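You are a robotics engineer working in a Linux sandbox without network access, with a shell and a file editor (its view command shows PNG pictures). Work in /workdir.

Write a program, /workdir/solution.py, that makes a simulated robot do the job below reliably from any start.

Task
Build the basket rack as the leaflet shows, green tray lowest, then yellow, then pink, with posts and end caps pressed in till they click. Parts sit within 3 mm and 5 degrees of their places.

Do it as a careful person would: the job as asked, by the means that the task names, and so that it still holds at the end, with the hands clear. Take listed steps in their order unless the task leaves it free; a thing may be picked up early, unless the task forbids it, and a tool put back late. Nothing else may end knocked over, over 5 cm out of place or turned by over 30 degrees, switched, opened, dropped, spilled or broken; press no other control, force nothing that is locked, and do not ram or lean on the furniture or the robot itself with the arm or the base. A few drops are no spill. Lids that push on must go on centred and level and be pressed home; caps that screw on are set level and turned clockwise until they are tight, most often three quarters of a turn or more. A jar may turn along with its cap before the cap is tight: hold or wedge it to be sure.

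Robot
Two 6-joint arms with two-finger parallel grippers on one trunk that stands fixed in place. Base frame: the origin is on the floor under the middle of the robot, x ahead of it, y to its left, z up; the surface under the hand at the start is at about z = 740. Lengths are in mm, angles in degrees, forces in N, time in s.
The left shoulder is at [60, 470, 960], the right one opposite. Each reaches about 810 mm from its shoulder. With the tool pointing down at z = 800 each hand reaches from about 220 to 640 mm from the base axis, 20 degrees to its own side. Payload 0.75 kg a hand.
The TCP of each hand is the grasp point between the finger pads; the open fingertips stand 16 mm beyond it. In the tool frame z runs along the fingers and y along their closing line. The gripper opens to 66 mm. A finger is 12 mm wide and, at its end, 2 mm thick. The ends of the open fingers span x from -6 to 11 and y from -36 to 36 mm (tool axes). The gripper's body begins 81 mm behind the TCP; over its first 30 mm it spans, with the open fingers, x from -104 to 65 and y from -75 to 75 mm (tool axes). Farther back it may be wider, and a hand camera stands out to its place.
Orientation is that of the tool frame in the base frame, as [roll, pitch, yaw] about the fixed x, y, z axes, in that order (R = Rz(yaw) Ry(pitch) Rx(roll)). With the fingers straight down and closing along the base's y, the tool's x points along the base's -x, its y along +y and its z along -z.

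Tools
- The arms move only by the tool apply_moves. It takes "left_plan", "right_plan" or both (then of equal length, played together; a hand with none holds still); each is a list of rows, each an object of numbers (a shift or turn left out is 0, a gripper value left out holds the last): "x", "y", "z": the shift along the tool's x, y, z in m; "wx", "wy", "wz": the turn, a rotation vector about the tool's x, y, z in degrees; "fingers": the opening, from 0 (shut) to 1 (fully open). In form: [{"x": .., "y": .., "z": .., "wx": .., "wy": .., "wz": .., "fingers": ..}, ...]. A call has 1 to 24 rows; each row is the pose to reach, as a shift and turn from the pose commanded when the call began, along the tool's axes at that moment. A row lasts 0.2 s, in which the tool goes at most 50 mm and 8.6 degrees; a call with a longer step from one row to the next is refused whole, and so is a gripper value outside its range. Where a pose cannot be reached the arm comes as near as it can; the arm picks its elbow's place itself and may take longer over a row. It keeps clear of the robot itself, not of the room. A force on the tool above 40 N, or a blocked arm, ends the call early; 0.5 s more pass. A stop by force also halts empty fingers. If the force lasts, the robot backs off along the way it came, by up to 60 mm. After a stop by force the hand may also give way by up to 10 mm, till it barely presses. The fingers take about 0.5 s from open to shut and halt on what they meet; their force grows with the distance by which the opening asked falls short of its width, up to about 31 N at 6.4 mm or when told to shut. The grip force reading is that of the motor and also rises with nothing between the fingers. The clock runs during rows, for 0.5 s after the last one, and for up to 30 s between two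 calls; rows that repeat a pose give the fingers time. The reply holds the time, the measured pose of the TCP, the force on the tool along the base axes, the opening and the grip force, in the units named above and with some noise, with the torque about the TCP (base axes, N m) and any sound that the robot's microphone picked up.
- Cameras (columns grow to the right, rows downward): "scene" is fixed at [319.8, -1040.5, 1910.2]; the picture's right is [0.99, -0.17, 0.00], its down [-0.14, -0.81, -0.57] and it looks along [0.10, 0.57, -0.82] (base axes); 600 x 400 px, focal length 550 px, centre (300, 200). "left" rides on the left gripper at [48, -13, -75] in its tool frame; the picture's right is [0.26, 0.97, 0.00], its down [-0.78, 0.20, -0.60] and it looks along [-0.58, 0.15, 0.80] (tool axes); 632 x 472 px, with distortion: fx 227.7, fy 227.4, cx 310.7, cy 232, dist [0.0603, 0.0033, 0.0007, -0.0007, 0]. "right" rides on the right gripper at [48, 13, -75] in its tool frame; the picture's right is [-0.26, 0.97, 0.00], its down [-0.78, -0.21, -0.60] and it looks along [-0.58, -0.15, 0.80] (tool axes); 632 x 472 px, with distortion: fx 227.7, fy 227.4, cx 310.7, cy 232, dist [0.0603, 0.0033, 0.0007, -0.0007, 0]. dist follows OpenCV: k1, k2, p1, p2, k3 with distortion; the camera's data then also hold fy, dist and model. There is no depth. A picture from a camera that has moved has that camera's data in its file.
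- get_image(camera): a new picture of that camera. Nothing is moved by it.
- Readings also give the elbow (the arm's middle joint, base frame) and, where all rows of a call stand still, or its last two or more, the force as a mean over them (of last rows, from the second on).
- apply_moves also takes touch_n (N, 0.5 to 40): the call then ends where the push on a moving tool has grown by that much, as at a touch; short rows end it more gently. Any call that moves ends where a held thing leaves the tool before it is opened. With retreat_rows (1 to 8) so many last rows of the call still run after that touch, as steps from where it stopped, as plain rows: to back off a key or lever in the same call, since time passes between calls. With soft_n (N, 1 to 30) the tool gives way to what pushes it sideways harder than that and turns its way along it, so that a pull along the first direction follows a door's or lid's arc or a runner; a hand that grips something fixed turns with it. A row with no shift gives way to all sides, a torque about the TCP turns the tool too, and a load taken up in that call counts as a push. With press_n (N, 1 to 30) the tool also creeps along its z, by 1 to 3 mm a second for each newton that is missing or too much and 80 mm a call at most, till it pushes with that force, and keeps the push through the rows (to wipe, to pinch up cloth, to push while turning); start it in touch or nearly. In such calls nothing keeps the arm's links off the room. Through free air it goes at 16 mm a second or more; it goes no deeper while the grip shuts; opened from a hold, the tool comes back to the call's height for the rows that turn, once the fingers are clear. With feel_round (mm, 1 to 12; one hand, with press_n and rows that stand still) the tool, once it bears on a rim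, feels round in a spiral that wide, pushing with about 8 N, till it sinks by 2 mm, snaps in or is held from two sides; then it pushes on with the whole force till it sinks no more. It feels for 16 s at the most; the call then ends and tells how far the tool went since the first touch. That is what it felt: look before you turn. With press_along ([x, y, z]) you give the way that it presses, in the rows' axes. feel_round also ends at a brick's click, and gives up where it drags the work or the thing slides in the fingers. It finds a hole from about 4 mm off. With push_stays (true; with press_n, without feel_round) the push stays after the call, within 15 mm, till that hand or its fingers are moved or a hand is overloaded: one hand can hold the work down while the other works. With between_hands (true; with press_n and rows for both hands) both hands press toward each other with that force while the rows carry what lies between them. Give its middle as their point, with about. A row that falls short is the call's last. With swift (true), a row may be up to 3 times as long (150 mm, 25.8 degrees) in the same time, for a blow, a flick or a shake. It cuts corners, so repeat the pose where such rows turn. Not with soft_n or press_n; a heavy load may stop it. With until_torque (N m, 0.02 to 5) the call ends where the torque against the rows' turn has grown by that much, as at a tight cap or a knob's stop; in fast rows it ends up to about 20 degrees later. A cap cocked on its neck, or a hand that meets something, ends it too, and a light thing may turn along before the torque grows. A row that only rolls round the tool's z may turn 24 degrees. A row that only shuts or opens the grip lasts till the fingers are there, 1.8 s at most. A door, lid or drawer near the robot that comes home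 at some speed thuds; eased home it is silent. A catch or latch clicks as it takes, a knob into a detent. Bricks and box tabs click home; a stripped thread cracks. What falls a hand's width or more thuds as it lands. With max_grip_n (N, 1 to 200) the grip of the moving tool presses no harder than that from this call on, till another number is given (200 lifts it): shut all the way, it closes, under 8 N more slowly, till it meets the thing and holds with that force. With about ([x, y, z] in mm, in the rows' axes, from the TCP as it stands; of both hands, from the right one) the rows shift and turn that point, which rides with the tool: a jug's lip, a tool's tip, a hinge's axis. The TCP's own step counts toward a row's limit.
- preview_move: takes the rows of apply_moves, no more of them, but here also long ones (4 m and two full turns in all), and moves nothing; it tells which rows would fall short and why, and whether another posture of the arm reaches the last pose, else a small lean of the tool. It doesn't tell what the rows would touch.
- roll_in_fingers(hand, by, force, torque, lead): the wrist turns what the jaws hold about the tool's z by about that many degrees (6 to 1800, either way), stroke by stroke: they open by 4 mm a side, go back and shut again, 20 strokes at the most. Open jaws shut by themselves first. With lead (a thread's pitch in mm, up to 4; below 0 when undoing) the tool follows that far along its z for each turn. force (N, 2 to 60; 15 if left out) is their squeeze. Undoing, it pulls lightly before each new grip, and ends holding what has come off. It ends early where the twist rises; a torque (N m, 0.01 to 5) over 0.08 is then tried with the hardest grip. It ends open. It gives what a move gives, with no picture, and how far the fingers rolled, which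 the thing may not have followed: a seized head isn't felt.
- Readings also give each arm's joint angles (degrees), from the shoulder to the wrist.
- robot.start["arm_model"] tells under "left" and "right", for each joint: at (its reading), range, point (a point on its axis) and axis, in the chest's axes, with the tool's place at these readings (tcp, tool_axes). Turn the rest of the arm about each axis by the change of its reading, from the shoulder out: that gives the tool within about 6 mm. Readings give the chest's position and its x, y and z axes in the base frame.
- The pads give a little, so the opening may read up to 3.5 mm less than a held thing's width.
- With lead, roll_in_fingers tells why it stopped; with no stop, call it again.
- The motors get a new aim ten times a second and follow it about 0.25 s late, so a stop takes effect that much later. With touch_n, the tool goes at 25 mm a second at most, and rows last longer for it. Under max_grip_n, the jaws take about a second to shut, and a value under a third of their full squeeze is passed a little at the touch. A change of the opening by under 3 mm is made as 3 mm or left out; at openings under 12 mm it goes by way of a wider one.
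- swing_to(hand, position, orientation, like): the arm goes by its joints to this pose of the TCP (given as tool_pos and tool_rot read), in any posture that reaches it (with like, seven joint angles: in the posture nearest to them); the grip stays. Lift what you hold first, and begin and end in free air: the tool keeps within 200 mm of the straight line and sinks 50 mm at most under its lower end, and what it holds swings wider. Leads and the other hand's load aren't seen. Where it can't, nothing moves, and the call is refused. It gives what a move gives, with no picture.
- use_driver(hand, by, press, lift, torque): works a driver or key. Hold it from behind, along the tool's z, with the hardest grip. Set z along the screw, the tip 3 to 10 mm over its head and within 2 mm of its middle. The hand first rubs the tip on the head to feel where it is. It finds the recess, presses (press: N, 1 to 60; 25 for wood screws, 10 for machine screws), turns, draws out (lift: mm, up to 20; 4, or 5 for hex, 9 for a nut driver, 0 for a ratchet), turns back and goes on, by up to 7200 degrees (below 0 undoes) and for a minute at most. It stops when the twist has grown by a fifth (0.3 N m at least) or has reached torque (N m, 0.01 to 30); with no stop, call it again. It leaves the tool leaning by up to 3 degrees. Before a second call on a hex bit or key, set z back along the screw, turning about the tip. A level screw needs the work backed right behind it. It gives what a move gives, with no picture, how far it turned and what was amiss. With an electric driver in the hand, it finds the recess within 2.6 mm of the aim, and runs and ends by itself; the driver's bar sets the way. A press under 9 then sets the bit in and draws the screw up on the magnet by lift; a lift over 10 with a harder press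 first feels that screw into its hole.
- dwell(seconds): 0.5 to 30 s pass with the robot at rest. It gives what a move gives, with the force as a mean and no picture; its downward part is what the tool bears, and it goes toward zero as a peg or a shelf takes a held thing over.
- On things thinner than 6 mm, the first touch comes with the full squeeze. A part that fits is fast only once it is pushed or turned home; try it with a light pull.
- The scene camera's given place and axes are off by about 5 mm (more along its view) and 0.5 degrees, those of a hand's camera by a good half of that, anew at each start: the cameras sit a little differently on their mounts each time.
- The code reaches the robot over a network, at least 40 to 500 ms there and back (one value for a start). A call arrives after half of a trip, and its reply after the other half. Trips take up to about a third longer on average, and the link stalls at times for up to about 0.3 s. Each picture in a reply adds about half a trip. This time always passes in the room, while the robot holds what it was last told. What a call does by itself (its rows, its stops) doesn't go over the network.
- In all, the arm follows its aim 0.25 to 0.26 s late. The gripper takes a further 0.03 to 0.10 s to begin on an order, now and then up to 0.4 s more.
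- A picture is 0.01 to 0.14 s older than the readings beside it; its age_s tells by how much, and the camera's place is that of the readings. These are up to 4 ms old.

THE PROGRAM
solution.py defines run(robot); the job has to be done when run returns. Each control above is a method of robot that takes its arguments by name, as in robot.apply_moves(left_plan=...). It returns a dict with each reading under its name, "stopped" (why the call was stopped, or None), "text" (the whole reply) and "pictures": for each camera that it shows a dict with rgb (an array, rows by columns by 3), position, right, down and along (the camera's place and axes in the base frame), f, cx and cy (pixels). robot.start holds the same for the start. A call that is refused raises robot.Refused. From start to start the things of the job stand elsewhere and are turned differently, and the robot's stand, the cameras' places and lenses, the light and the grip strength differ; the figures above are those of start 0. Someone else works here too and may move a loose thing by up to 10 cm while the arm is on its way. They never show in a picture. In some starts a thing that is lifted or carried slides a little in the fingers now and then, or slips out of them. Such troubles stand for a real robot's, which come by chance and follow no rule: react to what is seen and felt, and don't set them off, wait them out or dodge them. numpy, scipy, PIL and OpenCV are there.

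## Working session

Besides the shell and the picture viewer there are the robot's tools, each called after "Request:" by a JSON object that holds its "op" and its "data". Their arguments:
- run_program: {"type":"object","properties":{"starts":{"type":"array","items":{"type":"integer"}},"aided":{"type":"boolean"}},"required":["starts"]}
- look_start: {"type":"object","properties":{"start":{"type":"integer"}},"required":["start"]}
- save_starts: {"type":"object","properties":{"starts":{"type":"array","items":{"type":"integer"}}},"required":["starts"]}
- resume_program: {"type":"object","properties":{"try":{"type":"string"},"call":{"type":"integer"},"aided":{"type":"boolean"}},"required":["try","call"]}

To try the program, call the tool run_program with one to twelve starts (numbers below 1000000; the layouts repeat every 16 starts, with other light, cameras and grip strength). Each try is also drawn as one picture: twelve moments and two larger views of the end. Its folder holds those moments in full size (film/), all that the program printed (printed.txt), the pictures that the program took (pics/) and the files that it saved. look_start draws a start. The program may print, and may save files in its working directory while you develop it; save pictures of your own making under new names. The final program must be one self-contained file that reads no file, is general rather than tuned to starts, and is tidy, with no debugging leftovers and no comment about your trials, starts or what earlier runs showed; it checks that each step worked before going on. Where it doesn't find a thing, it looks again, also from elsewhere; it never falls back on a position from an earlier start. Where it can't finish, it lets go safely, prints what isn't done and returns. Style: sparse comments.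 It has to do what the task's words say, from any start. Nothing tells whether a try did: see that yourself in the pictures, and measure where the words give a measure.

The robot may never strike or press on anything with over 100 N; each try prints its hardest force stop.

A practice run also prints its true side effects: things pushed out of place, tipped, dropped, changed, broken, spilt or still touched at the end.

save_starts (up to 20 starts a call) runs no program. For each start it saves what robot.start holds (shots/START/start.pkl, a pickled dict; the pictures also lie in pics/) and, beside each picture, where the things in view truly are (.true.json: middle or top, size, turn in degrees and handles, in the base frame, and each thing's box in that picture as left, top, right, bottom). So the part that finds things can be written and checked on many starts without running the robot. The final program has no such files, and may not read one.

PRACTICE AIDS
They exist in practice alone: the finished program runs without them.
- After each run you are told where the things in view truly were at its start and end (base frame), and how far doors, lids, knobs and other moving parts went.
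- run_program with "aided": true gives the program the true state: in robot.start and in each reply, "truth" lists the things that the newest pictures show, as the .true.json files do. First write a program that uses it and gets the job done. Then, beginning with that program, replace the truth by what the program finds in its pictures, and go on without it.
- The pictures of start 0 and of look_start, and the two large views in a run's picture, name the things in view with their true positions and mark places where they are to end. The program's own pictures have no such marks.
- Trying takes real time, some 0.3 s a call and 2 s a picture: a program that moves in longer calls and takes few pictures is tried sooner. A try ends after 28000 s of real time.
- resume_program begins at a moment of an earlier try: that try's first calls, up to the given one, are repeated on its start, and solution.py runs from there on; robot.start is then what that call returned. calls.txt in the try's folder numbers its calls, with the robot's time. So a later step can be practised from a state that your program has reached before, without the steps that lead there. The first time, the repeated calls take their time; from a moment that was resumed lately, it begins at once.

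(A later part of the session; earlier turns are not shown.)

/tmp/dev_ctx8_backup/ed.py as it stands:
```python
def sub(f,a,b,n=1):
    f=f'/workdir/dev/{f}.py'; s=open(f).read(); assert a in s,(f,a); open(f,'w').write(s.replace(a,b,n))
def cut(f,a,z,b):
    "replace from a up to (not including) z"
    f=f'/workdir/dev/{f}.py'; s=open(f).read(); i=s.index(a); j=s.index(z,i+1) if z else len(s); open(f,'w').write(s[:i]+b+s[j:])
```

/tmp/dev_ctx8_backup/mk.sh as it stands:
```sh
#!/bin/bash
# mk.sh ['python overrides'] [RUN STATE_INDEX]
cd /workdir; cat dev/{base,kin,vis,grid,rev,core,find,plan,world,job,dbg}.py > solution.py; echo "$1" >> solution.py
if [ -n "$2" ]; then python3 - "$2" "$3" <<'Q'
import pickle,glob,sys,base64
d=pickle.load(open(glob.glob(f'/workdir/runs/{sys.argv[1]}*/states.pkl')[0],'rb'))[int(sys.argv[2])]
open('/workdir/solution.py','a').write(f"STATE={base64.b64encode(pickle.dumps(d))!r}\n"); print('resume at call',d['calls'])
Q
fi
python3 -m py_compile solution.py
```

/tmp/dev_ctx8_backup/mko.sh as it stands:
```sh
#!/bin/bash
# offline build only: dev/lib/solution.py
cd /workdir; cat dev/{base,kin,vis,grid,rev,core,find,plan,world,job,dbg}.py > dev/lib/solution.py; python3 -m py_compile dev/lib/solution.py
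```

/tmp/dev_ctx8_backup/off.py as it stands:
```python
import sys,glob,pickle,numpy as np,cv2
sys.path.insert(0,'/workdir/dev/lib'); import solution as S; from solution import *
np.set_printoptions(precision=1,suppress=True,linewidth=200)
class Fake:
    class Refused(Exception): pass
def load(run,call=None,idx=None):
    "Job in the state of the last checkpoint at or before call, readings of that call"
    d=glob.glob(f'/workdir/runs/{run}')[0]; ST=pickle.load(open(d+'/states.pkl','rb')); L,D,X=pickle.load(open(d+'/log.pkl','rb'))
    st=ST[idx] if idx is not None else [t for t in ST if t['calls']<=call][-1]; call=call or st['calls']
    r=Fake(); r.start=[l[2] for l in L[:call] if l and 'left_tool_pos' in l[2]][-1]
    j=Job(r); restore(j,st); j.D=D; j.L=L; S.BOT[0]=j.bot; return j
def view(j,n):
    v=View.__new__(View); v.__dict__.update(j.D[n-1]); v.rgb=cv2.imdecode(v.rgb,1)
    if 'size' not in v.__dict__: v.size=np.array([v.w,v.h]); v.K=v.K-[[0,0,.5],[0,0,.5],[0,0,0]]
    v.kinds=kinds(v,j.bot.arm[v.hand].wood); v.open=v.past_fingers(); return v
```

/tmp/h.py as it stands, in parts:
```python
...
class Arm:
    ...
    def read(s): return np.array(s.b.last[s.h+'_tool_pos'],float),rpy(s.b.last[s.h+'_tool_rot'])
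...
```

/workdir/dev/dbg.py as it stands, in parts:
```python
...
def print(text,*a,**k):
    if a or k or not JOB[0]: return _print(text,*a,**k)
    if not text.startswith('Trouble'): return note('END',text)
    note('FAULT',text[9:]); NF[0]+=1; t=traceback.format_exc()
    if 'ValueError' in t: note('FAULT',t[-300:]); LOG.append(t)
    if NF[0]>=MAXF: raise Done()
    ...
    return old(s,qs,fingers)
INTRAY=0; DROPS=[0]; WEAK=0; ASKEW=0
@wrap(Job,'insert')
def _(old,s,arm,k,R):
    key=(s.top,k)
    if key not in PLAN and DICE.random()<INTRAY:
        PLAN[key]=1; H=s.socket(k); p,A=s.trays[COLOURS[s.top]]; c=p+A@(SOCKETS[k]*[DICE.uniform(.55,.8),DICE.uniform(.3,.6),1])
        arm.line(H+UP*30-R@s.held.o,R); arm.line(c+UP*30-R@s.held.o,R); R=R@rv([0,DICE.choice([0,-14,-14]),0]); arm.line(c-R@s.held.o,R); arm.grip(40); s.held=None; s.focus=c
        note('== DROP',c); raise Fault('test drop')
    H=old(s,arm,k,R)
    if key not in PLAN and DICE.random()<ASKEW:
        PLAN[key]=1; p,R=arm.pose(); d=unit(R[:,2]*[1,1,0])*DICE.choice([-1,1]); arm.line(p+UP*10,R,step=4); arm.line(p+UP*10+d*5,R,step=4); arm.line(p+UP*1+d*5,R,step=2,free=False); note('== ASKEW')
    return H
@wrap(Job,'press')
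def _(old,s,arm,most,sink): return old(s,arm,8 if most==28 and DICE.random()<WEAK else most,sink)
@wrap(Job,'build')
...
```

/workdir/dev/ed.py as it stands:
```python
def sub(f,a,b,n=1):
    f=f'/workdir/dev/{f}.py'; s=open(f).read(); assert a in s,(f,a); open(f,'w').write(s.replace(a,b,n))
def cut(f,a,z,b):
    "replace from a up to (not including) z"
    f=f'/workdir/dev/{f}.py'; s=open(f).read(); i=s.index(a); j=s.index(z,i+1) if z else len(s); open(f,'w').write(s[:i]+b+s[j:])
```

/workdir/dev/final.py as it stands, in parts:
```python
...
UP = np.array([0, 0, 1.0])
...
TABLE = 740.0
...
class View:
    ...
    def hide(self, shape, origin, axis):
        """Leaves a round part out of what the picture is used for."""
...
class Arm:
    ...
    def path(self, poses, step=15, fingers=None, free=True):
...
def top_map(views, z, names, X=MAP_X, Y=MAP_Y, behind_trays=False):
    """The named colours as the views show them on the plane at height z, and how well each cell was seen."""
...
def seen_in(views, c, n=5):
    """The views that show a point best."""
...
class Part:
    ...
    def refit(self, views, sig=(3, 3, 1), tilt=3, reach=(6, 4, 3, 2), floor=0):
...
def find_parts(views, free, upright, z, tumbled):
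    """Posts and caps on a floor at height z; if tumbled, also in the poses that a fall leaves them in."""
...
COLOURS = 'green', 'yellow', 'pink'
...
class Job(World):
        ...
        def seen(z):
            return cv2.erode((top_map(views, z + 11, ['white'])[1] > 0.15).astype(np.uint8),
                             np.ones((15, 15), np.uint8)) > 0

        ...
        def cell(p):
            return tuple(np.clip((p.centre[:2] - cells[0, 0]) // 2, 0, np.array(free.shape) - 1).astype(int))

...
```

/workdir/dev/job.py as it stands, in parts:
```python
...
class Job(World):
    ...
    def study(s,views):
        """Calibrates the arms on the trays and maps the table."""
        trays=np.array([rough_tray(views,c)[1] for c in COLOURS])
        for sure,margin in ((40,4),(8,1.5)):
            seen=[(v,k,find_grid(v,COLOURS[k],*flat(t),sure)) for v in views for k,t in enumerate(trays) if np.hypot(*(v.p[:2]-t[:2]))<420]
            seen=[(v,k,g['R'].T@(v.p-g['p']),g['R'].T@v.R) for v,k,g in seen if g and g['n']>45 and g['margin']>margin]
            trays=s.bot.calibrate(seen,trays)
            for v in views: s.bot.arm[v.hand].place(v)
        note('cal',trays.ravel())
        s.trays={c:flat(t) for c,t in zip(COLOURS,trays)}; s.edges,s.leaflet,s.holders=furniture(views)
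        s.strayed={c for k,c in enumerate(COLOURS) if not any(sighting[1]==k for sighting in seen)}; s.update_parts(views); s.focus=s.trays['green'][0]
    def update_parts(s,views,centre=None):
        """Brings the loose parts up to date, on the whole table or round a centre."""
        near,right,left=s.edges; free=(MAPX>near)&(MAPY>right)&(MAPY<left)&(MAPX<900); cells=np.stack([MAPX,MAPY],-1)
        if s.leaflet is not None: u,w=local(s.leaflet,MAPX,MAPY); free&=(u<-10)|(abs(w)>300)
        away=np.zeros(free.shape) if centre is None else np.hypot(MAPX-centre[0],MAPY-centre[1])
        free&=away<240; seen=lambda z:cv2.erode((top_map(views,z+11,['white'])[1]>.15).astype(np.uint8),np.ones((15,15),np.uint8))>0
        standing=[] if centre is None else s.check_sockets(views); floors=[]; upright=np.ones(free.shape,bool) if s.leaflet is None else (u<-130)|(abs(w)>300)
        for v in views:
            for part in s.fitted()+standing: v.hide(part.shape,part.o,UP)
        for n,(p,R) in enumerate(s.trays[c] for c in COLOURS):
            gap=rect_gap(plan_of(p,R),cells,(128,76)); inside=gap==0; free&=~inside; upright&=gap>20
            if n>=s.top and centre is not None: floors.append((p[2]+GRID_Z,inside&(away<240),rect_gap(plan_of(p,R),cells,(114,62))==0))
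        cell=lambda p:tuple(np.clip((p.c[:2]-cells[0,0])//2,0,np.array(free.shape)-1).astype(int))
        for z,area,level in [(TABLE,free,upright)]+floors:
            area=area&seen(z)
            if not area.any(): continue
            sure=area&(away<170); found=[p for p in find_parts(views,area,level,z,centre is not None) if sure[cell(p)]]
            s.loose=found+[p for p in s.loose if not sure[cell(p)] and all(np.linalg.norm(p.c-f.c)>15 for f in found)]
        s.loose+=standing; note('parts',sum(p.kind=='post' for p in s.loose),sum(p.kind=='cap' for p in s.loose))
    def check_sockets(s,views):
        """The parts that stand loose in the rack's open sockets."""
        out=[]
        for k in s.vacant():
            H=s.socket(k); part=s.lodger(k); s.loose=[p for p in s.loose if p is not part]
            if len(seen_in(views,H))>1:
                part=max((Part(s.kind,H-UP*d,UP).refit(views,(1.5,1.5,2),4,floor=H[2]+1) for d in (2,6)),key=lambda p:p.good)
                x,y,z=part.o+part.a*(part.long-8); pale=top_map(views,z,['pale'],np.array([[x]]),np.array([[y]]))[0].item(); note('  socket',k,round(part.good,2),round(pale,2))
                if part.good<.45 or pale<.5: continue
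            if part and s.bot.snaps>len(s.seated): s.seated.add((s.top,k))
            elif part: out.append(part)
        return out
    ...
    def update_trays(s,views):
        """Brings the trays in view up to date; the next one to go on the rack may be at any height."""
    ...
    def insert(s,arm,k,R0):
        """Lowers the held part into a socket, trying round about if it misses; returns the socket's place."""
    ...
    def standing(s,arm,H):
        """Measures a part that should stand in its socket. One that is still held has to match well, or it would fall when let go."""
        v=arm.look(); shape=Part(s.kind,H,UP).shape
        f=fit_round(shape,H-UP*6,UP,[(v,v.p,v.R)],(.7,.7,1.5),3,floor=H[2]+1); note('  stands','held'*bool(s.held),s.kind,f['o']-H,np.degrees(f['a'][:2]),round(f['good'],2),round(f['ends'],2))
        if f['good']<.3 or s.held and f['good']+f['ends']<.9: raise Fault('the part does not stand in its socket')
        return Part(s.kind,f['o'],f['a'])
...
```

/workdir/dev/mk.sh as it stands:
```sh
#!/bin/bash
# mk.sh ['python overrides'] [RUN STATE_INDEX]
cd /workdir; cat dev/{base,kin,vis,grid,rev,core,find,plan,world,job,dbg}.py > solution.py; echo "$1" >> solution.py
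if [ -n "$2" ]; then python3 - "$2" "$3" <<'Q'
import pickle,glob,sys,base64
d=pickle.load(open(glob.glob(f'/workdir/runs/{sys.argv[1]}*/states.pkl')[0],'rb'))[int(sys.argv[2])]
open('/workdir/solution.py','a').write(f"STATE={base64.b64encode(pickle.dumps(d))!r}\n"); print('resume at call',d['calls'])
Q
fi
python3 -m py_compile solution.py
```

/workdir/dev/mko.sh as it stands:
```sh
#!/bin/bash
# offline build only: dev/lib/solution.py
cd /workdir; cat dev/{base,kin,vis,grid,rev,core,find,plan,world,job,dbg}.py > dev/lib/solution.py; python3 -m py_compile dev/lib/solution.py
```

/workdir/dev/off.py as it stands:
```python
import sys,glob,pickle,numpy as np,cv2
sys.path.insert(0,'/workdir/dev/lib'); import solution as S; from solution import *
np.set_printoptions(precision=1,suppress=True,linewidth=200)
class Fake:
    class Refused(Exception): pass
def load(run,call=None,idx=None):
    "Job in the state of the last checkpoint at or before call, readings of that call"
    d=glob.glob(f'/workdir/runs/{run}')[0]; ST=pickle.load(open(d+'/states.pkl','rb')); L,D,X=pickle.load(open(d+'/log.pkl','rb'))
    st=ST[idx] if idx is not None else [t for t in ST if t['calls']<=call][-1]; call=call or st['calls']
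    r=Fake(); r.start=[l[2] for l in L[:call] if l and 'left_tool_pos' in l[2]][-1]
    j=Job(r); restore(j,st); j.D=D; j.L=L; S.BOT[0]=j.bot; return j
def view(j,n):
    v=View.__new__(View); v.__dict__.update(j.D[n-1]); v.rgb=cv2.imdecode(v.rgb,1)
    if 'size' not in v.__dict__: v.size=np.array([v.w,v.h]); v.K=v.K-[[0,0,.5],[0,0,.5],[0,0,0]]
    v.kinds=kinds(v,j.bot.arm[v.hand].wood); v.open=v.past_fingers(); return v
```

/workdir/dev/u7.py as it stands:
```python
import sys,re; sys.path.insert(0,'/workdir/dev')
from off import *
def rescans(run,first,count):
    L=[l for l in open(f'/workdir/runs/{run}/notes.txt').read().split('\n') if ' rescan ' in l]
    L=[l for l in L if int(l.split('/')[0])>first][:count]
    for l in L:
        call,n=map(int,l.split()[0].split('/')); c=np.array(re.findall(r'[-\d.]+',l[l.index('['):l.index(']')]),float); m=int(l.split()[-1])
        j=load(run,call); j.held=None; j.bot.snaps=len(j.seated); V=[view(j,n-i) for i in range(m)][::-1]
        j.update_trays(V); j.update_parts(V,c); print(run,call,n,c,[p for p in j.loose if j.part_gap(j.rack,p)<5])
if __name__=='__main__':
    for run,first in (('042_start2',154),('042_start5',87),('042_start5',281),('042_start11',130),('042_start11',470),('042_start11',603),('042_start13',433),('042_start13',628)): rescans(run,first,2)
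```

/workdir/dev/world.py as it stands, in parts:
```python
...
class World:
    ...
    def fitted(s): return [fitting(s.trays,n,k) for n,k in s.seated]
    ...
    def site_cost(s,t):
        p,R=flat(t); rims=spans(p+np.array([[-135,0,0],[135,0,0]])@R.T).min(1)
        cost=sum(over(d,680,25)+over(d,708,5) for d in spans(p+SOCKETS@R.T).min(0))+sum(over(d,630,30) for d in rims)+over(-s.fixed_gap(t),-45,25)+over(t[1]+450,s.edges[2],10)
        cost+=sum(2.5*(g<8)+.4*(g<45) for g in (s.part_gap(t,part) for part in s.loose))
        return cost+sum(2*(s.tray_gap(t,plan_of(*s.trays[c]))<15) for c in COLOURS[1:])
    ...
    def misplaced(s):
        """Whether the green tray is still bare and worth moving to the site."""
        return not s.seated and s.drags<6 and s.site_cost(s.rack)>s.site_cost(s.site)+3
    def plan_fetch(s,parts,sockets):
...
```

```bash
cd /workdir && cat dev/plan.py
```

```text
'# Room, grips and paths'
def block(lo,hi,step):
    G=np.stack(np.meshgrid(*[np.linspace(a,b,int((b-a)/step)+2) for a,b in zip(lo,hi)]),-1).reshape(-1,len(lo))
    return G[((G==lo)|(G==hi)).any(1)]
def finger_points():
    Z=[17.5,14,10,6,2,-3,-9,-16,-24,-33,-44,-55]; at=[-55,-40,-20,0,17.5]; P=[]
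    for z in Z:
        x0,x1,t=(np.interp(z,at,f) for f in ([-28,-22,-14,-6.5,-1.5],[27,23,17,11,7.5],[26,23,18,10,2]))
        P+=[[x,y,z] for x in np.linspace(x0,x1,3 if z<8 else 2) for y in (0,t)]
    return np.array(P)
JAW=finger_points(); TIPS=np.array([[-1.5,0,17.5],[7.5,0,17.5]])
def tube(r,zs,n=10): return np.array([[r*np.cos(t),r*np.sin(t),z] for z in zs for t in np.arange(n)*2*np.pi/n])
BODY={h:np.vstack([block([-27,-75,-100],[20,75,-73],18),block([-20,-50,-73],[20,50,-58],20),block([30,0,-98],[66,26,-72],16)*[1,s,1],
                   block([-110,-21,-135],[-45,21,-83],20),tube(38,range(-120,-250,-20))]) for h,s in (('right',1),('left',-1))}
def jaws(w): J=JAW+[0,w/2,0]; return np.vstack([J,J*[1,-1,1]])
'# A tray as boxes (middle, half size, turn): its floor, and for each side two rims, their inner slopes and two corners.'
SIDE=[([0,83,13],[90,5,13],0),([135,0,22],[5,88,22],0),([0,76.4,16.2],[90,3,9.4],[-25,0,0]),([128.9,0,25.8],[3,70,18],[0,13,0]),([114,76,22],[26,12,22],0),([114,-76,22],[26,12,22],0)]
TRAY=[([0,0,4.5],[130,78,4.5],np.eye(3))]+[(Rz(t)@c,half,Rz(t)@rv(turn+np.zeros(3))) for t in (0,180) for c,half,turn in SIDE]
TRAY_SKIN=np.array([[u,v,z] for z in (0,22,44) for u in np.linspace(-140,140,21) for v in np.linspace(-88,88,13) if z==0 or abs(u)==140 or abs(v)==88])
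TRAY_SKIN[(np.abs(TRAY_SKIN[:,:2])==[140,88]).all(1),:2]*=[.97,.955]
SOCKETS=np.array([[u,v,44] for u in (-126.2,126.2) for v in (-73.9,73.9)]); TIER=110.3; FEET=SOCKETS*[1,1,0]
def slab(p,R,c,half,give=0): return p+R@c,R,half,False,give
def rod(c,a,r,long): return c,frame(a),[r,1e3,long/2],True,0
def solid_of(part): return rod(part.c,part.a,10.5 if part.kind=='post' else 11,part.long)
def skin_of(kind,o,a): return o+tube(10.5,np.linspace(0,85,8) if kind=='post' else (0,10,20),6)@frame(a).T
class Room:
    """Boxes and cylinders that the hand has to keep clear of."""
    def __init__(s,solids): s.c,s.R,s.half,s.round,s.give=[np.array(t) for t in zip(*solids)]; s.size=np.abs(s.R*np.where(s.half>500,s.half[:,:1],s.half)[:,None]).sum(2)
    def gap(s,P,most=20):
        k=((s.c+s.size+most>P.min(0))&(s.c-s.size-most<P.max(0))).all(1)
        if not k.any(): return most
        q=np.abs((P-s.c[k,None])@s.R[k]); r=s.round[k]; q[r,:,0]=np.hypot(q[r,:,0],q[r,:,1]); q-=s.half[k,None]
        d=np.sqrt((np.maximum(q,0)**2).sum(2))+np.minimum(q.max(2),0)
        return min(most,(d.min(1)+s.give[k]).min())
    def hand(s,h,p,R,w,load=None,fingers=True):
        """Least clearance of the hand and its load; the body needs 5 mm more than the fingers."""
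        B=BODY[h]@R.T+p; g=min(s.gap(B,25),B[:,2].min()-TABLE)-5
        if fingers and g>-5: g=min(g,s.gap(jaws(w)@R.T+p))
        if load is not None and g>-5: g=min(g,s.gap(load@R.T+p))
        return g
    def posture(s,arm,q,w,load=None):
        """Least clearance of the whole arm, and the height of its lowest point."""
        p,R=fkx(arm.h,q,arm.x); low=(jaws(w) if load is None else np.vstack([jaws(w),load]))@R[2]
        return np.array([min(s.hand(arm.h,p,R,w,load),s.gap(forearm(arm.h,q),55)-35),low.min()+p[2]])
def forearm(h,q):
    return SH[h]+(Ry(q[1]+A1)[:,2]*L1+np.arange(0,L2+1,30)[:,None]*Ry(q[1]+q[2])[:,2])@Rz(q[0]).T
def arm_solids(arm,q):
    p,R=fkx(arm.h,q,arm.x); F=forearm(arm.h,q)
    return [rod(p-R[:,2]*20,R[:,2],56,76),rod(p-R[:,2]*130,R[:,2],80,145),slab(p,R,[-20,0,-105],[90,25,35]),rod(F.mean(0),unit(F[-1]-F[0]),45,360)]
def raised(arm,q,dz):
    p,R=fkx(arm.h,q,arm.x)
    for pull in (0,.3,.6,1):
        t=arm.solve(p+UP*dz-Rz(q[0])[:,0]*dz*pull,R)
        if t is not None and np.abs(t-q).max()<60: return t
def route(arm,room,start,goal,w,load=None):
    """Joint path that keeps clear and high, save where it leaves the start and nears the goal."""
    ends=[(fk(arm.h,q)[0],room.posture(arm,q,w,load)-[1.5,4]) for q in (start,goal)]; known={}
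    def clear(a,b):
        key=a.tobytes()+b.tobytes()
        if key not in known:
            n=int(max(np.abs(b-a)*[1,1,.8,.4,.4,.4])/2)+1
            known[key]=all((room.posture(arm,q,w,load)>=np.min([[16,TABLE+100]]+[g+.2*np.linalg.norm(fk(arm.h,q)[0]-p) for p,g in ends],0)).all()
                           for q in (a+(b-a)*i/n for i in range(1,n+1)))
        return known[key]
    ups=[[[]]+[[t] for t in (raised(arm,q,dz) for dz in (50,110,190)) if t is not None] for q in (start,goal)]
    drawn=[np.array([q[0],-25,85,0,100,q[5]]) for q in (start,goal)]; dice=np.random.default_rng(0)
    for _ in range(4):
        ways=[[start]+a+mid+b+[goal] for a in ups[0] for b in ups[1] for mid in ([],[np.mean(drawn,0)],drawn)]
        for way in sorted(ways,key=lambda way:np.linalg.norm(np.diff(way,axis=0)*[1,1,1,.4,.4,.2],axis=1).sum()):
            if all(clear(a,b) for a,b in zip(way,way[1:])): return way[1:]
        for up,q in zip(ups,(start,goal)):
            aside=(q+dice.normal(0,1,6)*[10,10,12,15,15,15]-[0,12,0,0,0,0] for _ in range(60))
            up+=[[t] for t in aside if within(t,6) and t[2]<155 and t[4]>11 and (clear(q,t) if q is start else clear(t,q))][:3]
def squeeze(gap): return np.inf if gap<-1.5 else .05*max(0,8-gap)**2
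def hold_R(a,r,lean,flip):
    """Tool axes for a round part that is gripped from the side opposite r; lean 0 is from its top."""
    c,s=np.cos(np.radians(lean)),np.sin(np.radians(lean)); z=r*s-a*c; x=(a*s+r*c)*(1 if flip else -1)
    return np.array([x,[z[1]*x[2]-z[2]*x[1],z[2]*x[0]-z[0]*x[2],z[0]*x[1]-z[1]*x[0]],z]).T
def grip_pose(part,g):
    a=UP if part.kind=='cap' and not g['rise'] else part.a
    r=unit(g['r']-a*(g['r']@a)); R=hold_R(a,r,g['lean'],g['flip']); at=part.c+(g['along']-part.long/2)*a
    if part.kind=='cap': p=at+r*(1 if g['rise'] else g['deep'])-R@TIPS[(TIPS@R.T@a).argmin()]
    elif abs(part.a[2])>.7 and part.kind=='post': p=at-R@[3,0,3]
    else:
        p=at-R@[3,0,8]; p=p+r*(g['deep']-((p+TIPS@R.T-at)@r).max())
    return p+R[:,1]*g['aside'],R
ASLANT=[(3,26,8),(3,26,-8)]
def grip_styles(part):
    """Ways to hold a part, each with the variants that clutter may call for."""
    up,down=part.a[2]>.7,part.a[2]<-.7; ways=[]
    if part.kind=='cap': ways=[(abs(lean-45)/20+4*(not up and not down),lean,8.75 if up else 5,1 if up else 2) for lean in (25,35,45,55,62)]
    elif up: ways=[(abs(lean-45)/20,lean,68 if lean<50 else 60,0) for lean in (25,35,45,55,62)]
    elif down: ways=[(0,130,17,0),(0,140,17,0)]
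    for (cost,lean,along,deep),flip,az in product(ways,(0,1),range(0,360,15)):
        yield cost+2*flip,dict(r=Rz(az)[:,0],lean=lean,flip=flip,along=along,deep=deep,rise=False),[(0,34,0),(.5,27,0)]+ASLANT*(part.kind=='cap')
    if up or down: return
    for lean in (50,60,68,90,112,128):
        for flip in (0,1):
            for side,deep in ((0,8.5),(0,5.5),(10,6.5),(-10,6.5),(18,4.7),(-18,4.7)):
                for along in ((58,44,70,30) if part.kind=='post' else (8.75,)):
                    cost=2*flip+abs(lean-57)/25+(8.5-deep)*.3+abs(side)/25+abs(along-58)/15*(part.kind=='post')
                    yield cost,dict(r=rv(side*part.a)@-UP,lean=lean,flip=flip,along=along,deep=deep,rise=True),[(0,34,0),(.4,26,0),(1,26,3),(1,26,-3)]+ASLANT
def way_in(g,p,R):
    """Where the hand looks from, and where it starts its last approach. A grip far aside comes in aslant, so that a finger rolls the part off a wall."""
    back=-unit(g['r']) if g['rise'] else -R[:,2]; slant=R[:,1]*g['aside']*1.8*(abs(g['aside'])>5)
    return p+back*38+UP*(25 if g['rise'] else 35)-unit(R[:,2]*[1,1,0]+1e-9)*15,p+back*38-slant
def try_grip(arm,room,part,g,variants):
    g=dict(g,aside=0); p,R=grip_pose(part,g); look,pre=way_in(g,p,R); Q=[arm.solve(t,R) for t in (p,pre,look,p+UP*45)]
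    if any(q is None for q in Q) or np.ptp(Q,axis=0).max()>45: return None
    best=None
    for extra,w,aside in variants:
        if best and extra>=best[0]: break
        t=p+R[:,1]*aside; look,pre=way_in(dict(g,aside=aside),t,R)
        if g['rise'] and (jaws(w)@R[2]).min()+t[2]<part.c[2]-9.6: continue
        gap=room.hand(arm.h,t,R,w)
        for s in (t+(pre-t)*.3,pre,look):
            if gap>-1.5: gap=min(gap,room.hand(arm.h,s,R,w))
        cost=extra+squeeze(gap)
        if cost<(best[0] if best else np.inf): best=cost,dict(g,w=w,aside=aside,gap=gap,q=Q[2])
    return best and (best[0]+max(map(strain,Q[:2]))+arm.regret(p,R),best[1])
def held_as(part,g):
    """The part's pose in the tool frame. A cap on its side that is taken like a ball may turn any way in the fingers."""
    p,R=grip_pose(part,dict(g,aside=0)); vague=not g['rise'] and abs(part.a[2])<=.7; a=UP if vague else part.a
    return Part(part.kind,R.T@(part.c-a*part.long/2-p),R.T@a,vague=vague)
def turns(held,a):
    """Tool axes that point a held part along an axis, all the way round it."""
    R=frame(a)@frame(held.a).T
    return [rv(a*t)@R for t in range(0,360,10)]
def seat_way(held,H,R):
    p=H-R@held.o; back=unit(R[:,2]*[1,1,0]+1e-9)
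    return p-UP*SPIGOT,p+UP*14,p+UP*45-back*55,p-R[:,2]*38+UP*8
def blindness(arm,held):
    """Cost of a grip that hides the socket from the hand's camera."""
    p,R=arm.eye(); d=held.o-held.a*5-p; c=d@R; steep=-unit(d)@held.a
    return np.inf if steep<.1 else 2*ramp(abs(c[1])/c[2],.8,.92)+3*ramp(steep,.35,.1)+(held.a[0]>0)
def plan_seat(arm,room,held,H,limit=np.inf):
    out=[]
    for R in turns(held,UP):
        way=seat_way(held,H,R); q=arm.solve(way[0],R)
        if q is None: continue
        Q=[q]+[arm.solve(p,R) for p in way[1:]]
        if any(t is None for t in Q) or np.ptp(Q,axis=0).max()>60: continue
        out.append((strain(q)+strain(Q[1])*.5+strain(Q[2])*.3+arm.regret(way[0],R),len(out),R,way,Q[2]))
    best=limit,None,None
    for cost,_,R,way,q in sorted(out):
        if cost>=best[0]: break
        gap=room.hand(arm.h,way[0],R,32,fingers=held.kind=='post')
        for p in way[2:]:
            if gap>-1.5: gap=min(gap,room.hand(arm.h,p,R,32))
        if cost+squeeze(gap-3)<best[0]: best=cost+squeeze(gap-3),R,q
    return best
def plan_grip(arm,room,part,then=None,limit=np.inf):
    """Cheapest grip on a part, counting what then(held) asks for the way on."""
    best=limit,None; later={}
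    for cost,g,variants in sorted(grip_styles(part),key=lambda t:t[0]):
        if cost>=best[0]: break
        key=g['lean'],g['flip'],g['along'],g['deep']
        if cost+later.get(key,0)>=best[0]: continue
        found=try_grip(arm,room,part,g,variants)
        if not found: continue
        if key not in later: later[key]=then(held_as(part,g)) if then else 0
        if cost+found[0]+later[key]<best[0]: best=cost+found[0]+later[key],dict(found[1],variants=variants)
    return best
def push_points(part):
    """Directions in which a lying part can be pushed, each with the place to push on."""
    if part.kind=='cap': return [(Rz(t)[:,0],part.c-Rz(t)[:,0]*11) for t in range(0,360,20)]
    a=unit(part.a*[1,1,0]); b=np.cross(UP,a)
    return [(Rz(t)@d,part.c-d*42.5+b*e) for d in (a,-a) for e in (0,7,-7) for t in (0,12,-12)]+[(d,part.c-d*10.5+a*e) for d in (b,-b) for e in (0,25,-25)]
def push_way(R,at,stroke):
    J=jaws(0)@R.T; tip=(TIPS@R.T).mean(0); d=unit(stroke); low=J[J[:,2]<J[:,2].min()+15]
    p=at-tip-d*(((low-tip)@d).max()+6); p[2]=at[2]-5.5-J[:,2].min()
    return [p-R[:,2]*45+UP*20,p-R[:,2]*20,p,p+stroke+d*6,p+stroke-R[:,2]*45]
LOCK=31
class RimGrip:
    """A grip on a tray's rim, as the tray's pose in the tool frame. To lift, the tilted fingers lock against a short wall; to drag, they only pinch."""
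    def __init__(s,side,lean,tilt,along=0):
        drag=tilt!=LOCK; deep=11 if drag else 33
        edge=np.array([along,-82.5,26] if side%180 else [along,-134.7+2*drag,44.2])
        T=Rz(side+90); X=rv([tilt,0,0]); R=X@toolR(180 if lean>0 else 0,abs(lean)); t=-X[:,2]
        p=edge-R@[3,0,0]; p=p+R[:,2]*(deep-((p+TIPS@R.T-edge)@t).max())/(R[:,2]@t)
        s.p,s.R,s.drag,s.pivot,s.w=-R.T@p,(T@R).T,drag,T@edge,27 if drag else 30
    def tool(s,p,R): Rt=R@s.R.T; return p-Rt@s.p,Rt
    def tray(s,p,R): return p+R@s.p,R@s.R
    def adjust(s,tool,tray):
        p,R=tool
        if np.linalg.norm(to_rv(s.R.T@R.T@tray[1]))>9: raise Fault('the tray has slid in the fingers')
        s.p,s.R=R.T@(tray[0]-p),R.T@tray[1]
    def skin(s): return TRAY_SKIN@s.R.T+s.p
def rim_way(grip,pose):
    p,R=grip.tool(*pose); return [p,p-R[:,2]*22,p-R[:,2]*48,p-R[:,2]*48+UP*35],R
def rim_cost(arm,room,grip,pose):
    """Cost of coming to a tray's rim or leaving it."""
    way,R=rim_way(grip,pose); Q=[arm.solve(t,R) for t in way]
    if any(q is None for q in Q) or np.ptp(Q,axis=0).max()>50: return np.inf
    return squeeze(min(room.hand(arm.h,t,R,grip.w) for t in way))+max(map(strain,Q[:2]))+arm.regret(way[0],R)
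def haul(arm,room,grip,start,goal,lifts=(25,4,60,120)):
    """Cost and joint path that take a held tray, kept level, from start to goal."""
    skin=grip.skin(); a,b=plan_of(*start),plan_of(*goal); b[2]=a[2]+(b[2]-a[2]+180)%360-180; best=np.inf,None
    low=max(start[0][2],goal[0][2]); heights=[low+1] if grip.drag else [max(low+dz,TABLE+40) for dz in lifts]
    for i,z in enumerate(heights):
        for pull in (0,-20,20,-50,50) if grip.drag else (0,50,110,-50):
            extra=.3*i+abs(pull)/100
            if extra>=best[0]: continue
            corners=[flat(t,z) for t in (a,(a+b)/2-[pull,0,0],b)]
            legs=[arm.trace([grip.tool(*t) for t in leg],20) for leg in ([start,corners[0]],corners,[corners[2],goal])]
            if any(leg is None for leg in legs): continue
            across,down=([room.posture(arm,q,12,skin)[0] for q in leg[1:]] for leg in legs[1:])
            Q=legs[0]+legs[1][1:]+legs[2][1:]; cost=extra+squeeze(min(min(across)-8*(not grip.drag),*down))+.5*max(map(strain,Q))
            if cost<best[0]: best=cost,Q
    return best
```

```bash
cd /workdir && cat > dev/u9.py <<'E'
import sys,re; sys.path.insert(0,'/workdir/dev')
from off import *
def chain(run,first,last):
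    L=[l for l in open(f'/workdir/runs/{run}/notes.txt').read().split('\n') if ' rescan ' in l]
    L=[l for l in L if first<=int(l.split('/')[0])<=last]; j=None
    for l in L:
        call,n=map(int,l.split()[0].split('/')); c=np.array(re.findall(r'[-\d.]+',l[l.index('['):l.index(']')]),float); m=int(l.split()[-1])
        if j is None: j=load(run,call); j.held=None; j.bot.snaps=len(j.seated)
        if not m: continue
        V=[view(j,n-i) for i in range(m)][::-1]; old=list(j.loose); fits=[(p,p.refit(V,(1,1,1),1,(3,2)).good,len(seen_in(V,p.c+p.a*p.long*.5))) for p in old if np.hypot(*(p.c-c)[:2])<170]
        j.update_trays(V); j.update_parts(V,c)
        print(call,n,c,'old',[(p,round(g,2),k) for p,g,k in fits],'\n    new',[p for p in j.loose if p not in old],'count',len(j.loose))
if __name__=='__main__': chain(sys.argv[1],int(sys.argv[2]),int(sys.argv[3]))
E
bash dev/mko.sh; python3 dev/u9.py 043_start13 380 470; python3 dev/u9.py 043_start13 540 615
```

```text
383 101 [736.4 -87.7 740. ] old [] 
    new [] count 6
390 104 [466.4 -90.2 740. ] old [(post[ 462 -178  787][-0.01, 0.01, 1.0]:1.00, np.float64(0.33), 2), (post[ 450 -107  751][0.98, -0.22, 0.0]:1.00, np.float64(0.82), 3)] 
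    new [post[ 462 -181  787][0.0, -0.0, 1.0]:0.93, post[ 450 -107  751][0.98, -0.22, 0.0]:0.81] count 6
394 106 [734.8  82.3 740. ] old [] 
    new [] count 6
401 109 [464.8  79.8 740. ] old [(cap[452 207 751][-0.01, -0.01, 1.0]:1.00, np.float64(0.86), 2)] 
    new [cap[453 207 751][0.0, 0.0, 1.0]:0.85] count 6
407 112 [ 602.3 -189.   740. ] old [(post[ 462 -181  787][0.0, -0.0, 1.0]:0.93, np.float64(0.92), 1)] 
    new [] count 6
418 115 [598.8 181.  740. ] old [(cap[453 207 751][0.0, 0.0, 1.0]:0.85, 0, 0)] 
    new [] count 6
425 118 [ 638. -351.  740.] old [(cap[ 540 -408  751][-0.01, 0.02, 1.0]:1.00, np.float64(0.78), 1)] 
    new [cap[ 541 -412  749][-0.0, -0.0, -1.0]:0.99] count 6
432 121 [638. 366. 740.] old [] 
    new [] count 6
439 124 [ 448. -351.  740.] old [(cap[ 541 -412  749][-0.0, -0.0, -1.0]:0.99, np.float64(0.6), 3), (cap[ 479 -466  751][-0.01, 0.02, 1.0]:1.00, np.float64(0.89), 3)] 
    new [cap[ 479 -466  751][0.0, 0.0, 1.0]:0.89, cap[ 539 -408  751][0.0, 0.0, 1.0]:0.79] count 5
446 127 [448. 366. 740.] old [(cap[453 207 751][0.0, 0.0, 1.0]:0.85, np.float64(0.84), 2), (cap[390 242 751][0.01, -0.01, 1.0]:1.00, np.float64(0.83), 2)] 
    new [cap[390 241 751][0.0, 0.0, 1.0]:0.93, cap[453 207 751][0.0, 0.0, 1.0]:0.85] count 5
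453 130 [ 818.  -351.   784.1] old [] 
    new [] count 5
460 133 [818. 366. 740.] old [] 
    new [] count 5
467 136 [ 638. -590.  740.] old [] 
    new [] count 5
546 153 [600.8  -2.6 894.3] old [] 
    new [] count 4
550 155 [736.5 -86.5 740. ] old [] 
    new [] count 4
558 158 [466.5 -88.6 740. ] old [] 
    new [post[ 463 -181  784][0.0, -0.0, 1.0]:0.84] count 5
563 160 [735.2  83.5 740. ] old [] 
    new [] count 5
570 163 [465.2  81.4 740. ] old [(cap[453 207 751][0.0, 0.0, 1.0]:1.00, np.float64(0.87), 2)] 
    new [cap[453 207 751][0.0, 0.0, 1.0]:0.87] count 5
576 166 [ 602.2 -187.6  740. ] old [(post[ 463 -181  784][0.0, -0.0, 1.0]:0.84, np.float64(0.69), 1)] 
    new [] count 5
587 169 [599.5 182.4 740. ] old [(cap[453 207 751][0.0, 0.0, 1.0]:0.87, 0, 0)] 
    new [] count 5
594 172 [ 638. -351.  740.] old [(cap[ 539 -408  751][0.0, 0.0, 1.0]:1.00, 0, 0)] 
    new [] count 5
601 175 [638. 366. 740.] old [] 
    new [] count 5
610 178 [ 448. -351.  740.] old [(cap[ 479 -466  750][0.0, 0.0, 1.0]:1.00, np.float64(0.87), 3), (cap[ 539 -408  751][0.0, 0.0, 1.0]:1.00, np.float64(0.83), 3)] 
    new [cap[ 539 -408  751][0.0, 0.0, 1.0]:0.84, cap[ 479 -466  751][0.0, 0.0, 1.0]:0.88] count 4
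```

```bash
cd /workdir && python3 - <<'E'
import sys; sys.path.insert(0,'dev')
from ed import *
cut('job',"        for z,area,level in [(TABLE,free,upright)]+floors:","        s.loose+=standing",'''        still=[p for p in s.loose if away[cell(p)]<180 and p.refit(views,(2,2,1),2).good>.75]
        for z,area,level in floors+[(TABLE,free,upright)]:
            area=area&seen(z)
            if not area.any(): continue
            sure=area&(away<170); found=[p for p in find_parts(views,area,level,z,centre is not None) if sure[cell(p)]]
            s.loose=found+[p for p in s.loose if (p in still or not sure[cell(p)]) and all(np.linalg.norm(p.c-f.c)>15 for f in found)]
            for v,part in product(views,found): v.hide(part.shape,part.o,part.a)
''')
sub('job',"""        for v in views:
            for part in s.fitted()+standing: v.hide(part.shape,part.o,UP)
        for n,(p,R) in enumerate(s.trays[c] for c in COLOURS):""","""        for v,part in product(views,s.fitted()+standing): v.hide(part.shape,part.o,UP)
        for n,(p,R) in enumerate(s.trays[c] for c in COLOURS):""")
sub('job',"if part.good<.45 or pale<.5: continue","if part.good<.61 or pale<.5: continue")
sub('job',"if f['good']<.3 or s.held and f['good']+f['ends']<.9:","if f['good']<.3 or s.held and f['ends']<.5:")
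sub('world',"        return not s.seated and s.drags<6 and s.site_cost(s.rack)>s.site_cost(s.site)+3","""        off=np.abs((s.rack-s.site+[0,0,90])%[np.inf,np.inf,180]-[0,0,90])
        return not s.seated and s.drags<6 and (off>[10,10,5]).any() and s.site_cost(s.rack)>s.site_cost(s.site)+3""")
sub('world',"""        off=np.abs((s.rack-s.site+[0,0,90])%[np.inf,np.inf,180]-[0,0,90])
        return not s.seated and s.drags<6 and (off>[10,10,5]).any() and""","""        off=s.rack-s.site; there=np.hypot(*off[:2])<12 and abs((off[2]+90)%180-90)<5
        return not (s.seated or there) and s.drags<6 and""")
E
sed -i 's/if np.hypot(\*(p.c-c)\[:2\])<170\]/if np.hypot(*(p.c-c)[:2])<180]/; s/p.refit(V,(1,1,1),1,(3,2))/p.refit(V,(2,2,1),2)/' dev/u9.py
bash dev/mko.sh; python3 dev/u9.py 043_start13 430 440; python3 dev/u9.py 043_start13 555 615 | tail -2; python3 dev/u7.py
```

```text
432 121 [638. 366. 740.] old [] 
    new [] count 6
439 124 [ 448. -351.  740.] old [(post[ 462 -178  787][-0.01, 0.01, 1.0]:1.00, np.float64(0.59), 1), (cap[ 540 -408  751][-0.01, 0.02, 1.0]:1.00, np.float64(0.8), 3), (cap[ 479 -466  751][-0.01, 0.02, 1.0]:1.00, np.float64(0.89), 3)] 
    new [cap[ 479 -466  751][0.0, 0.0, 1.0]:0.89, cap[ 539 -408  751][0.0, 0.0, 1.0]:0.79] count 6
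610 178 [ 448. -351.  740.] old [(post[ 463 -181  784][0.0, -0.0, 1.0]:0.84, np.float64(0.66), 2), (cap[ 479 -466  750][0.0, 0.0, 1.0]:1.00, np.float64(0.88), 3), (cap[ 539 -408  751][0.0, 0.0, 1.0]:1.00, np.float64(0.84), 3)] 
    new [cap[ 539 -408  751][0.0, 0.0, 1.0]:0.84, cap[ 479 -466  751][0.0, 0.0, 1.0]:0.88] count 4
042_start2 163 48 [595.8  59.6 784.1] []
042_start2 171 51 [574.8 -11.6 784. ] [post[592  60 793][0.0, -0.0, 1.0]:0.91]
042_start5 96 31 [595.1 -97.2 783.8] [post[595 -97 792][-0.0, -0.0, 1.0]:0.93]
042_start5 104 34 [564.8 -11.5 783.4] [post[595 -96 792][0.0, -0.0, 1.0]:0.97]
042_start5 290 101 [583.6  63.2 783.7] [post[595 -97 791][-0.0, -0.0, 1.0]:0.93]
042_start5 298 104 [564.6 -11.8 784.1] [post[594 -97 793][0.0, -0.0, 1.0]:0.96, post[581  64 792][-0.0, -0.0, 1.0]:0.92]
042_start11 139 40 [616.1  78.7 783.8] []
042_start11 146 43 [590.1  -7.6 784. ] [post[614  78 792][0.0, 0.0, 1.0]:0.95]
042_start11 479 166 [614.  -81.1 783.5] [post[613 -80 790][-0.0, 0.0, 1.0]:0.81, post[616  77 792][-0.0, 0.0, 1.0]:0.95]
042_start11 487 169 [591.1  -9.1 783.7] [post[616  77 792][0.0, -0.0, 1.0]:0.95, post[613 -80 792][-0.0, -0.01, 1.0]:0.96]
042_start11 611 203 [ 560.2 -100.6  784.3] [post[ 559 -102  792][-0.0, -0.0, 1.0]:0.88, post[613 -82 791][0.0, 0.0, 1.0]:0.79]
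042_start11 619 206 [592.  -10.4 783.8] [post[614 -82 792][-0.0, -0.01, 1.0]:0.91, post[617  75 792][0.0, -0.0, 1.0]:0.95, post[ 559 -102  792][-0.0, -0.0, 1.0]:0.94]
042_start13 441 125 [566.8 -89.  783.6] [post[568 -90 792][0.0, 0.0, 1.0]:0.80]
042_start13 575 169 [603.4  -7.5 894.6] []
042_start13 637 196 [645.7  72.7 894.2] []
042_start13 645 199 [602.7  -7.4 894.2] [post[576  23 871][-0.85, 0.52, 0.01]:0.93]
```

```bash
cd /workdir && python3 - <<'E'
import sys; sys.path.insert(0,'dev')
from ed import *
sub('job',"""            sure=area&(away<170); found=[p for p in find_parts(views,area,level,z,centre is not None) if sure[cell(p)]]
""","""            sure=area&(away<175); found=[p for p in find_parts(views,area,level,z,centre is not None) if sure[cell(p)]]; sure=shrunk(sure,5)
""")
sub('job',"""free&=away<240; seen=lambda z:cv2.erode((top_map(views,z+11,['white'])[1]>.15).astype(np.uint8),np.ones((15,15),np.uint8))>0""","""free&=away<240; shrunk=lambda mask,n:cv2.erode(mask.astype(np.uint8),np.ones((n,n),np.uint8))>0""")
sub('job',"area=area&seen(z)","area=area&shrunk(top_map(views,z+11,['white'])[1]>.15,15)")
E
grep -n "seen(" dev/job.py; bash dev/mko.sh; python3 dev/u9.py 043_start13 380 615 | grep count | awk '{printf "%s ", $NF}'; echo; cat dev/t5.sh; (time bash dev/t5.sh) 2>&1 | tail -25 | cut -c1-150
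```

```text
6 6 6 6 6 6 6 6 5 5 5 5 5 5 5 6 5 5 5 5 5 5 5 5 4 
export OMP_NUM_THREADS=1 OPENBLAS_NUM_THREADS=1; cd /workdir; (timeout 560 python3 dev/t5.py 0 1 2 3 4 5 6 7 > /tmp/a.txt 2>&1 &  timeout 560 python3 dev/t5.py 8 9 10 11 12 13 14 15 > /tmp/b.txt 2>&1; wait); cat /tmp/a.txt /tmp/b.txt | cut -c1-260
0 OK 6 YlD>590,272 RrL68[4](460,-98>427,-678) GrD>570,-30 lp45 rL60 lp45 rL60 Yl>570,-30 lL68 rp45 rp55 rL60 Pr>570,-30 lc55 rc45 lc45 rc45
1 OK 7 YlD>609,222 GrD>510,-100 lp45 lp45 rp45 rp45 Yl>510,-100 rp62 rL68 rL68 rL112f Pr>510,-100 lc55 lc45 rc45 rc45
2 OK 13 YlD>587,290 Rrc25(510,-23>440,-678) GrD>580,-10 lp45 rL60[2] lp45 rp45 Yl>580,-10 lp45 rL50 rp55:2.7 rL112f PrD>594,-518 Pr>580,-10 lc55 rc45 
3 OK 5 YlD>616,294 GrD>600,0 rL60 lp55 rp45 lp45 Yl>600,0 rp55 lL50[-1] rL68 rL68:2.4 Pr>600,0 rc55 lc55 rc45 lc45
4 OK 14 YlD>616,284 GrD>600,-10 lp45 rL68 lp45 rp45 Yl>600,-10 RrL90(360,-249>348,-18) lL60 rL60 rL68:2.0 rL112f:1.6 PrD>589,-518 Pr>600,-10 lc55 rc55
5 OK 2 YlD>598,293 GrD>570,-10 lp45 rp45 lp45 rp45 Yl>570,-10 lp45 rp45 rL60:1.6 rL68[4] Pr>570,-10 lc55 rc45 lc45 rc45
6 OK 5 YlD>569,289 GrD>560,-20 lp45 rL68 lp45 rL50 Yl>560,-20 lL60 rp45 rp55:1.6 rL60 Pr>560,-20 lc45 rc45 lc45 rc45
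7 OK 8 YlD>570,285 RrL60[2](438,-134>378,-678) GrD>560,-10 lp45 rL60 lp45 rp45 Yl>560,-10 lp45 rp45 rL60[2] rL60[1] Pr>560,-10 lc45 rc45 lc45 rc45
8 OK 6 YlD>565,292 GrD>580,-10 lp45 rp45 lp45 rp45 Yl>580,-10 lL60 rL68 rL68 rL60 Pr>580,-10 lc55 rc55 lc45 rc45
9 OK 6 YlD>583,279 GrD>570,-20 lp45 rL90[-1]:3.0 lp45 rp45 Yl>570,-20 lL60 rp45 rL68 rL60 PrD>583,-458 Pr>570,-20 lc55 rc45 lc45 rc45
10 OK 6 YlD>566,280 GrD>560,-20 lL68[2]:1.8 rp45 lp45 rp45 Yl>560,-20 lp45 rp45 rL60 rL60 Pr>560,-20 lc45 rc45 lc45 rc45
11 OK 8 YlD>602,293 GrD>590,-10 lp45 rL60 lL60[2]~ rp45 Yl>590,-10 lL50[3] rp45 rp55:3.7 lL90f:2.5 Pr>590,-10 lc55 rc45:2.6 lc45 rc45
12 OK 10 YlD>556,240 GrD>530,-70 lL60[-1] rL60[4] lL60 rp45 Yl>530,-70 lL68 rL50 rp45 rL68[2] Pr>530,-70 lc55 rc45 lc45 rc45
13 OK 18 YlD>622,305 Gr>600,0 rL60 lp45 RrL90~(425,-296>428,-630) rL60 lp45 Yl>600,0 rp55 lL60[2] rp45 rL90f:2.1 PrD>672,-428 Pr>600,0 rc55 lc55 rc45 
14 OK 10 YlD>587,289 GrD>590,-10 lp45 rp45 lp45 rL60 Yl>590,-10 lL90f:1.6 rL68 rL68 rL50[4] PrD>620,-493 Pr>590,-10 lc55 rc55 lc45 rc45
15 FAIL 5 YlD>596,285 GrD>580,-20 lL68[3] rL60 lp45 rp45 Yl>580,-20 lL68 rp45 rL90f:2.0

real	1m9.685s
user	2m10.605s
sys	0m0.145s
```

```bash
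cd /workdir && python3 - <<'E'
import sys; sys.path.insert(0,'dev')
from ed import *
sub('job',"p.refit(views,(2,2,1),2).good>.75]","p.refit(views,(2,2,1),2).good>(.6 if p.a[2]>.7 else .75)]")
sub('dbg',"INTRAY=0; DROPS=[0]; WEAK=0; ASKEW=0","INTRAY=0; DROPS=[0]; WEAK=0; ASKEW=0; ONLY=('post','cap')")
sub('dbg',"if key not in PLAN and DICE.random()<ASKEW:","if key not in PLAN and s.kind in ONLY and DICE.random()<ASKEW:")
sub('dbg',"8 if most==28 and DICE.random()<WEAK","8 if most==28 and s.kind in ONLY and DICE.random()<WEAK")
E
bash dev/mko.sh; python3 dev/u9.py 043_start13 540 615 | grep count | awk '{printf "%s ", $NF}'; echo
bash dev/mk.sh "WEAK=.7; ASKEW=.3; ONLY=('cap',); MAXF=14"
```

```text
4 4 5 5 5 5 5 5 5 5 
```

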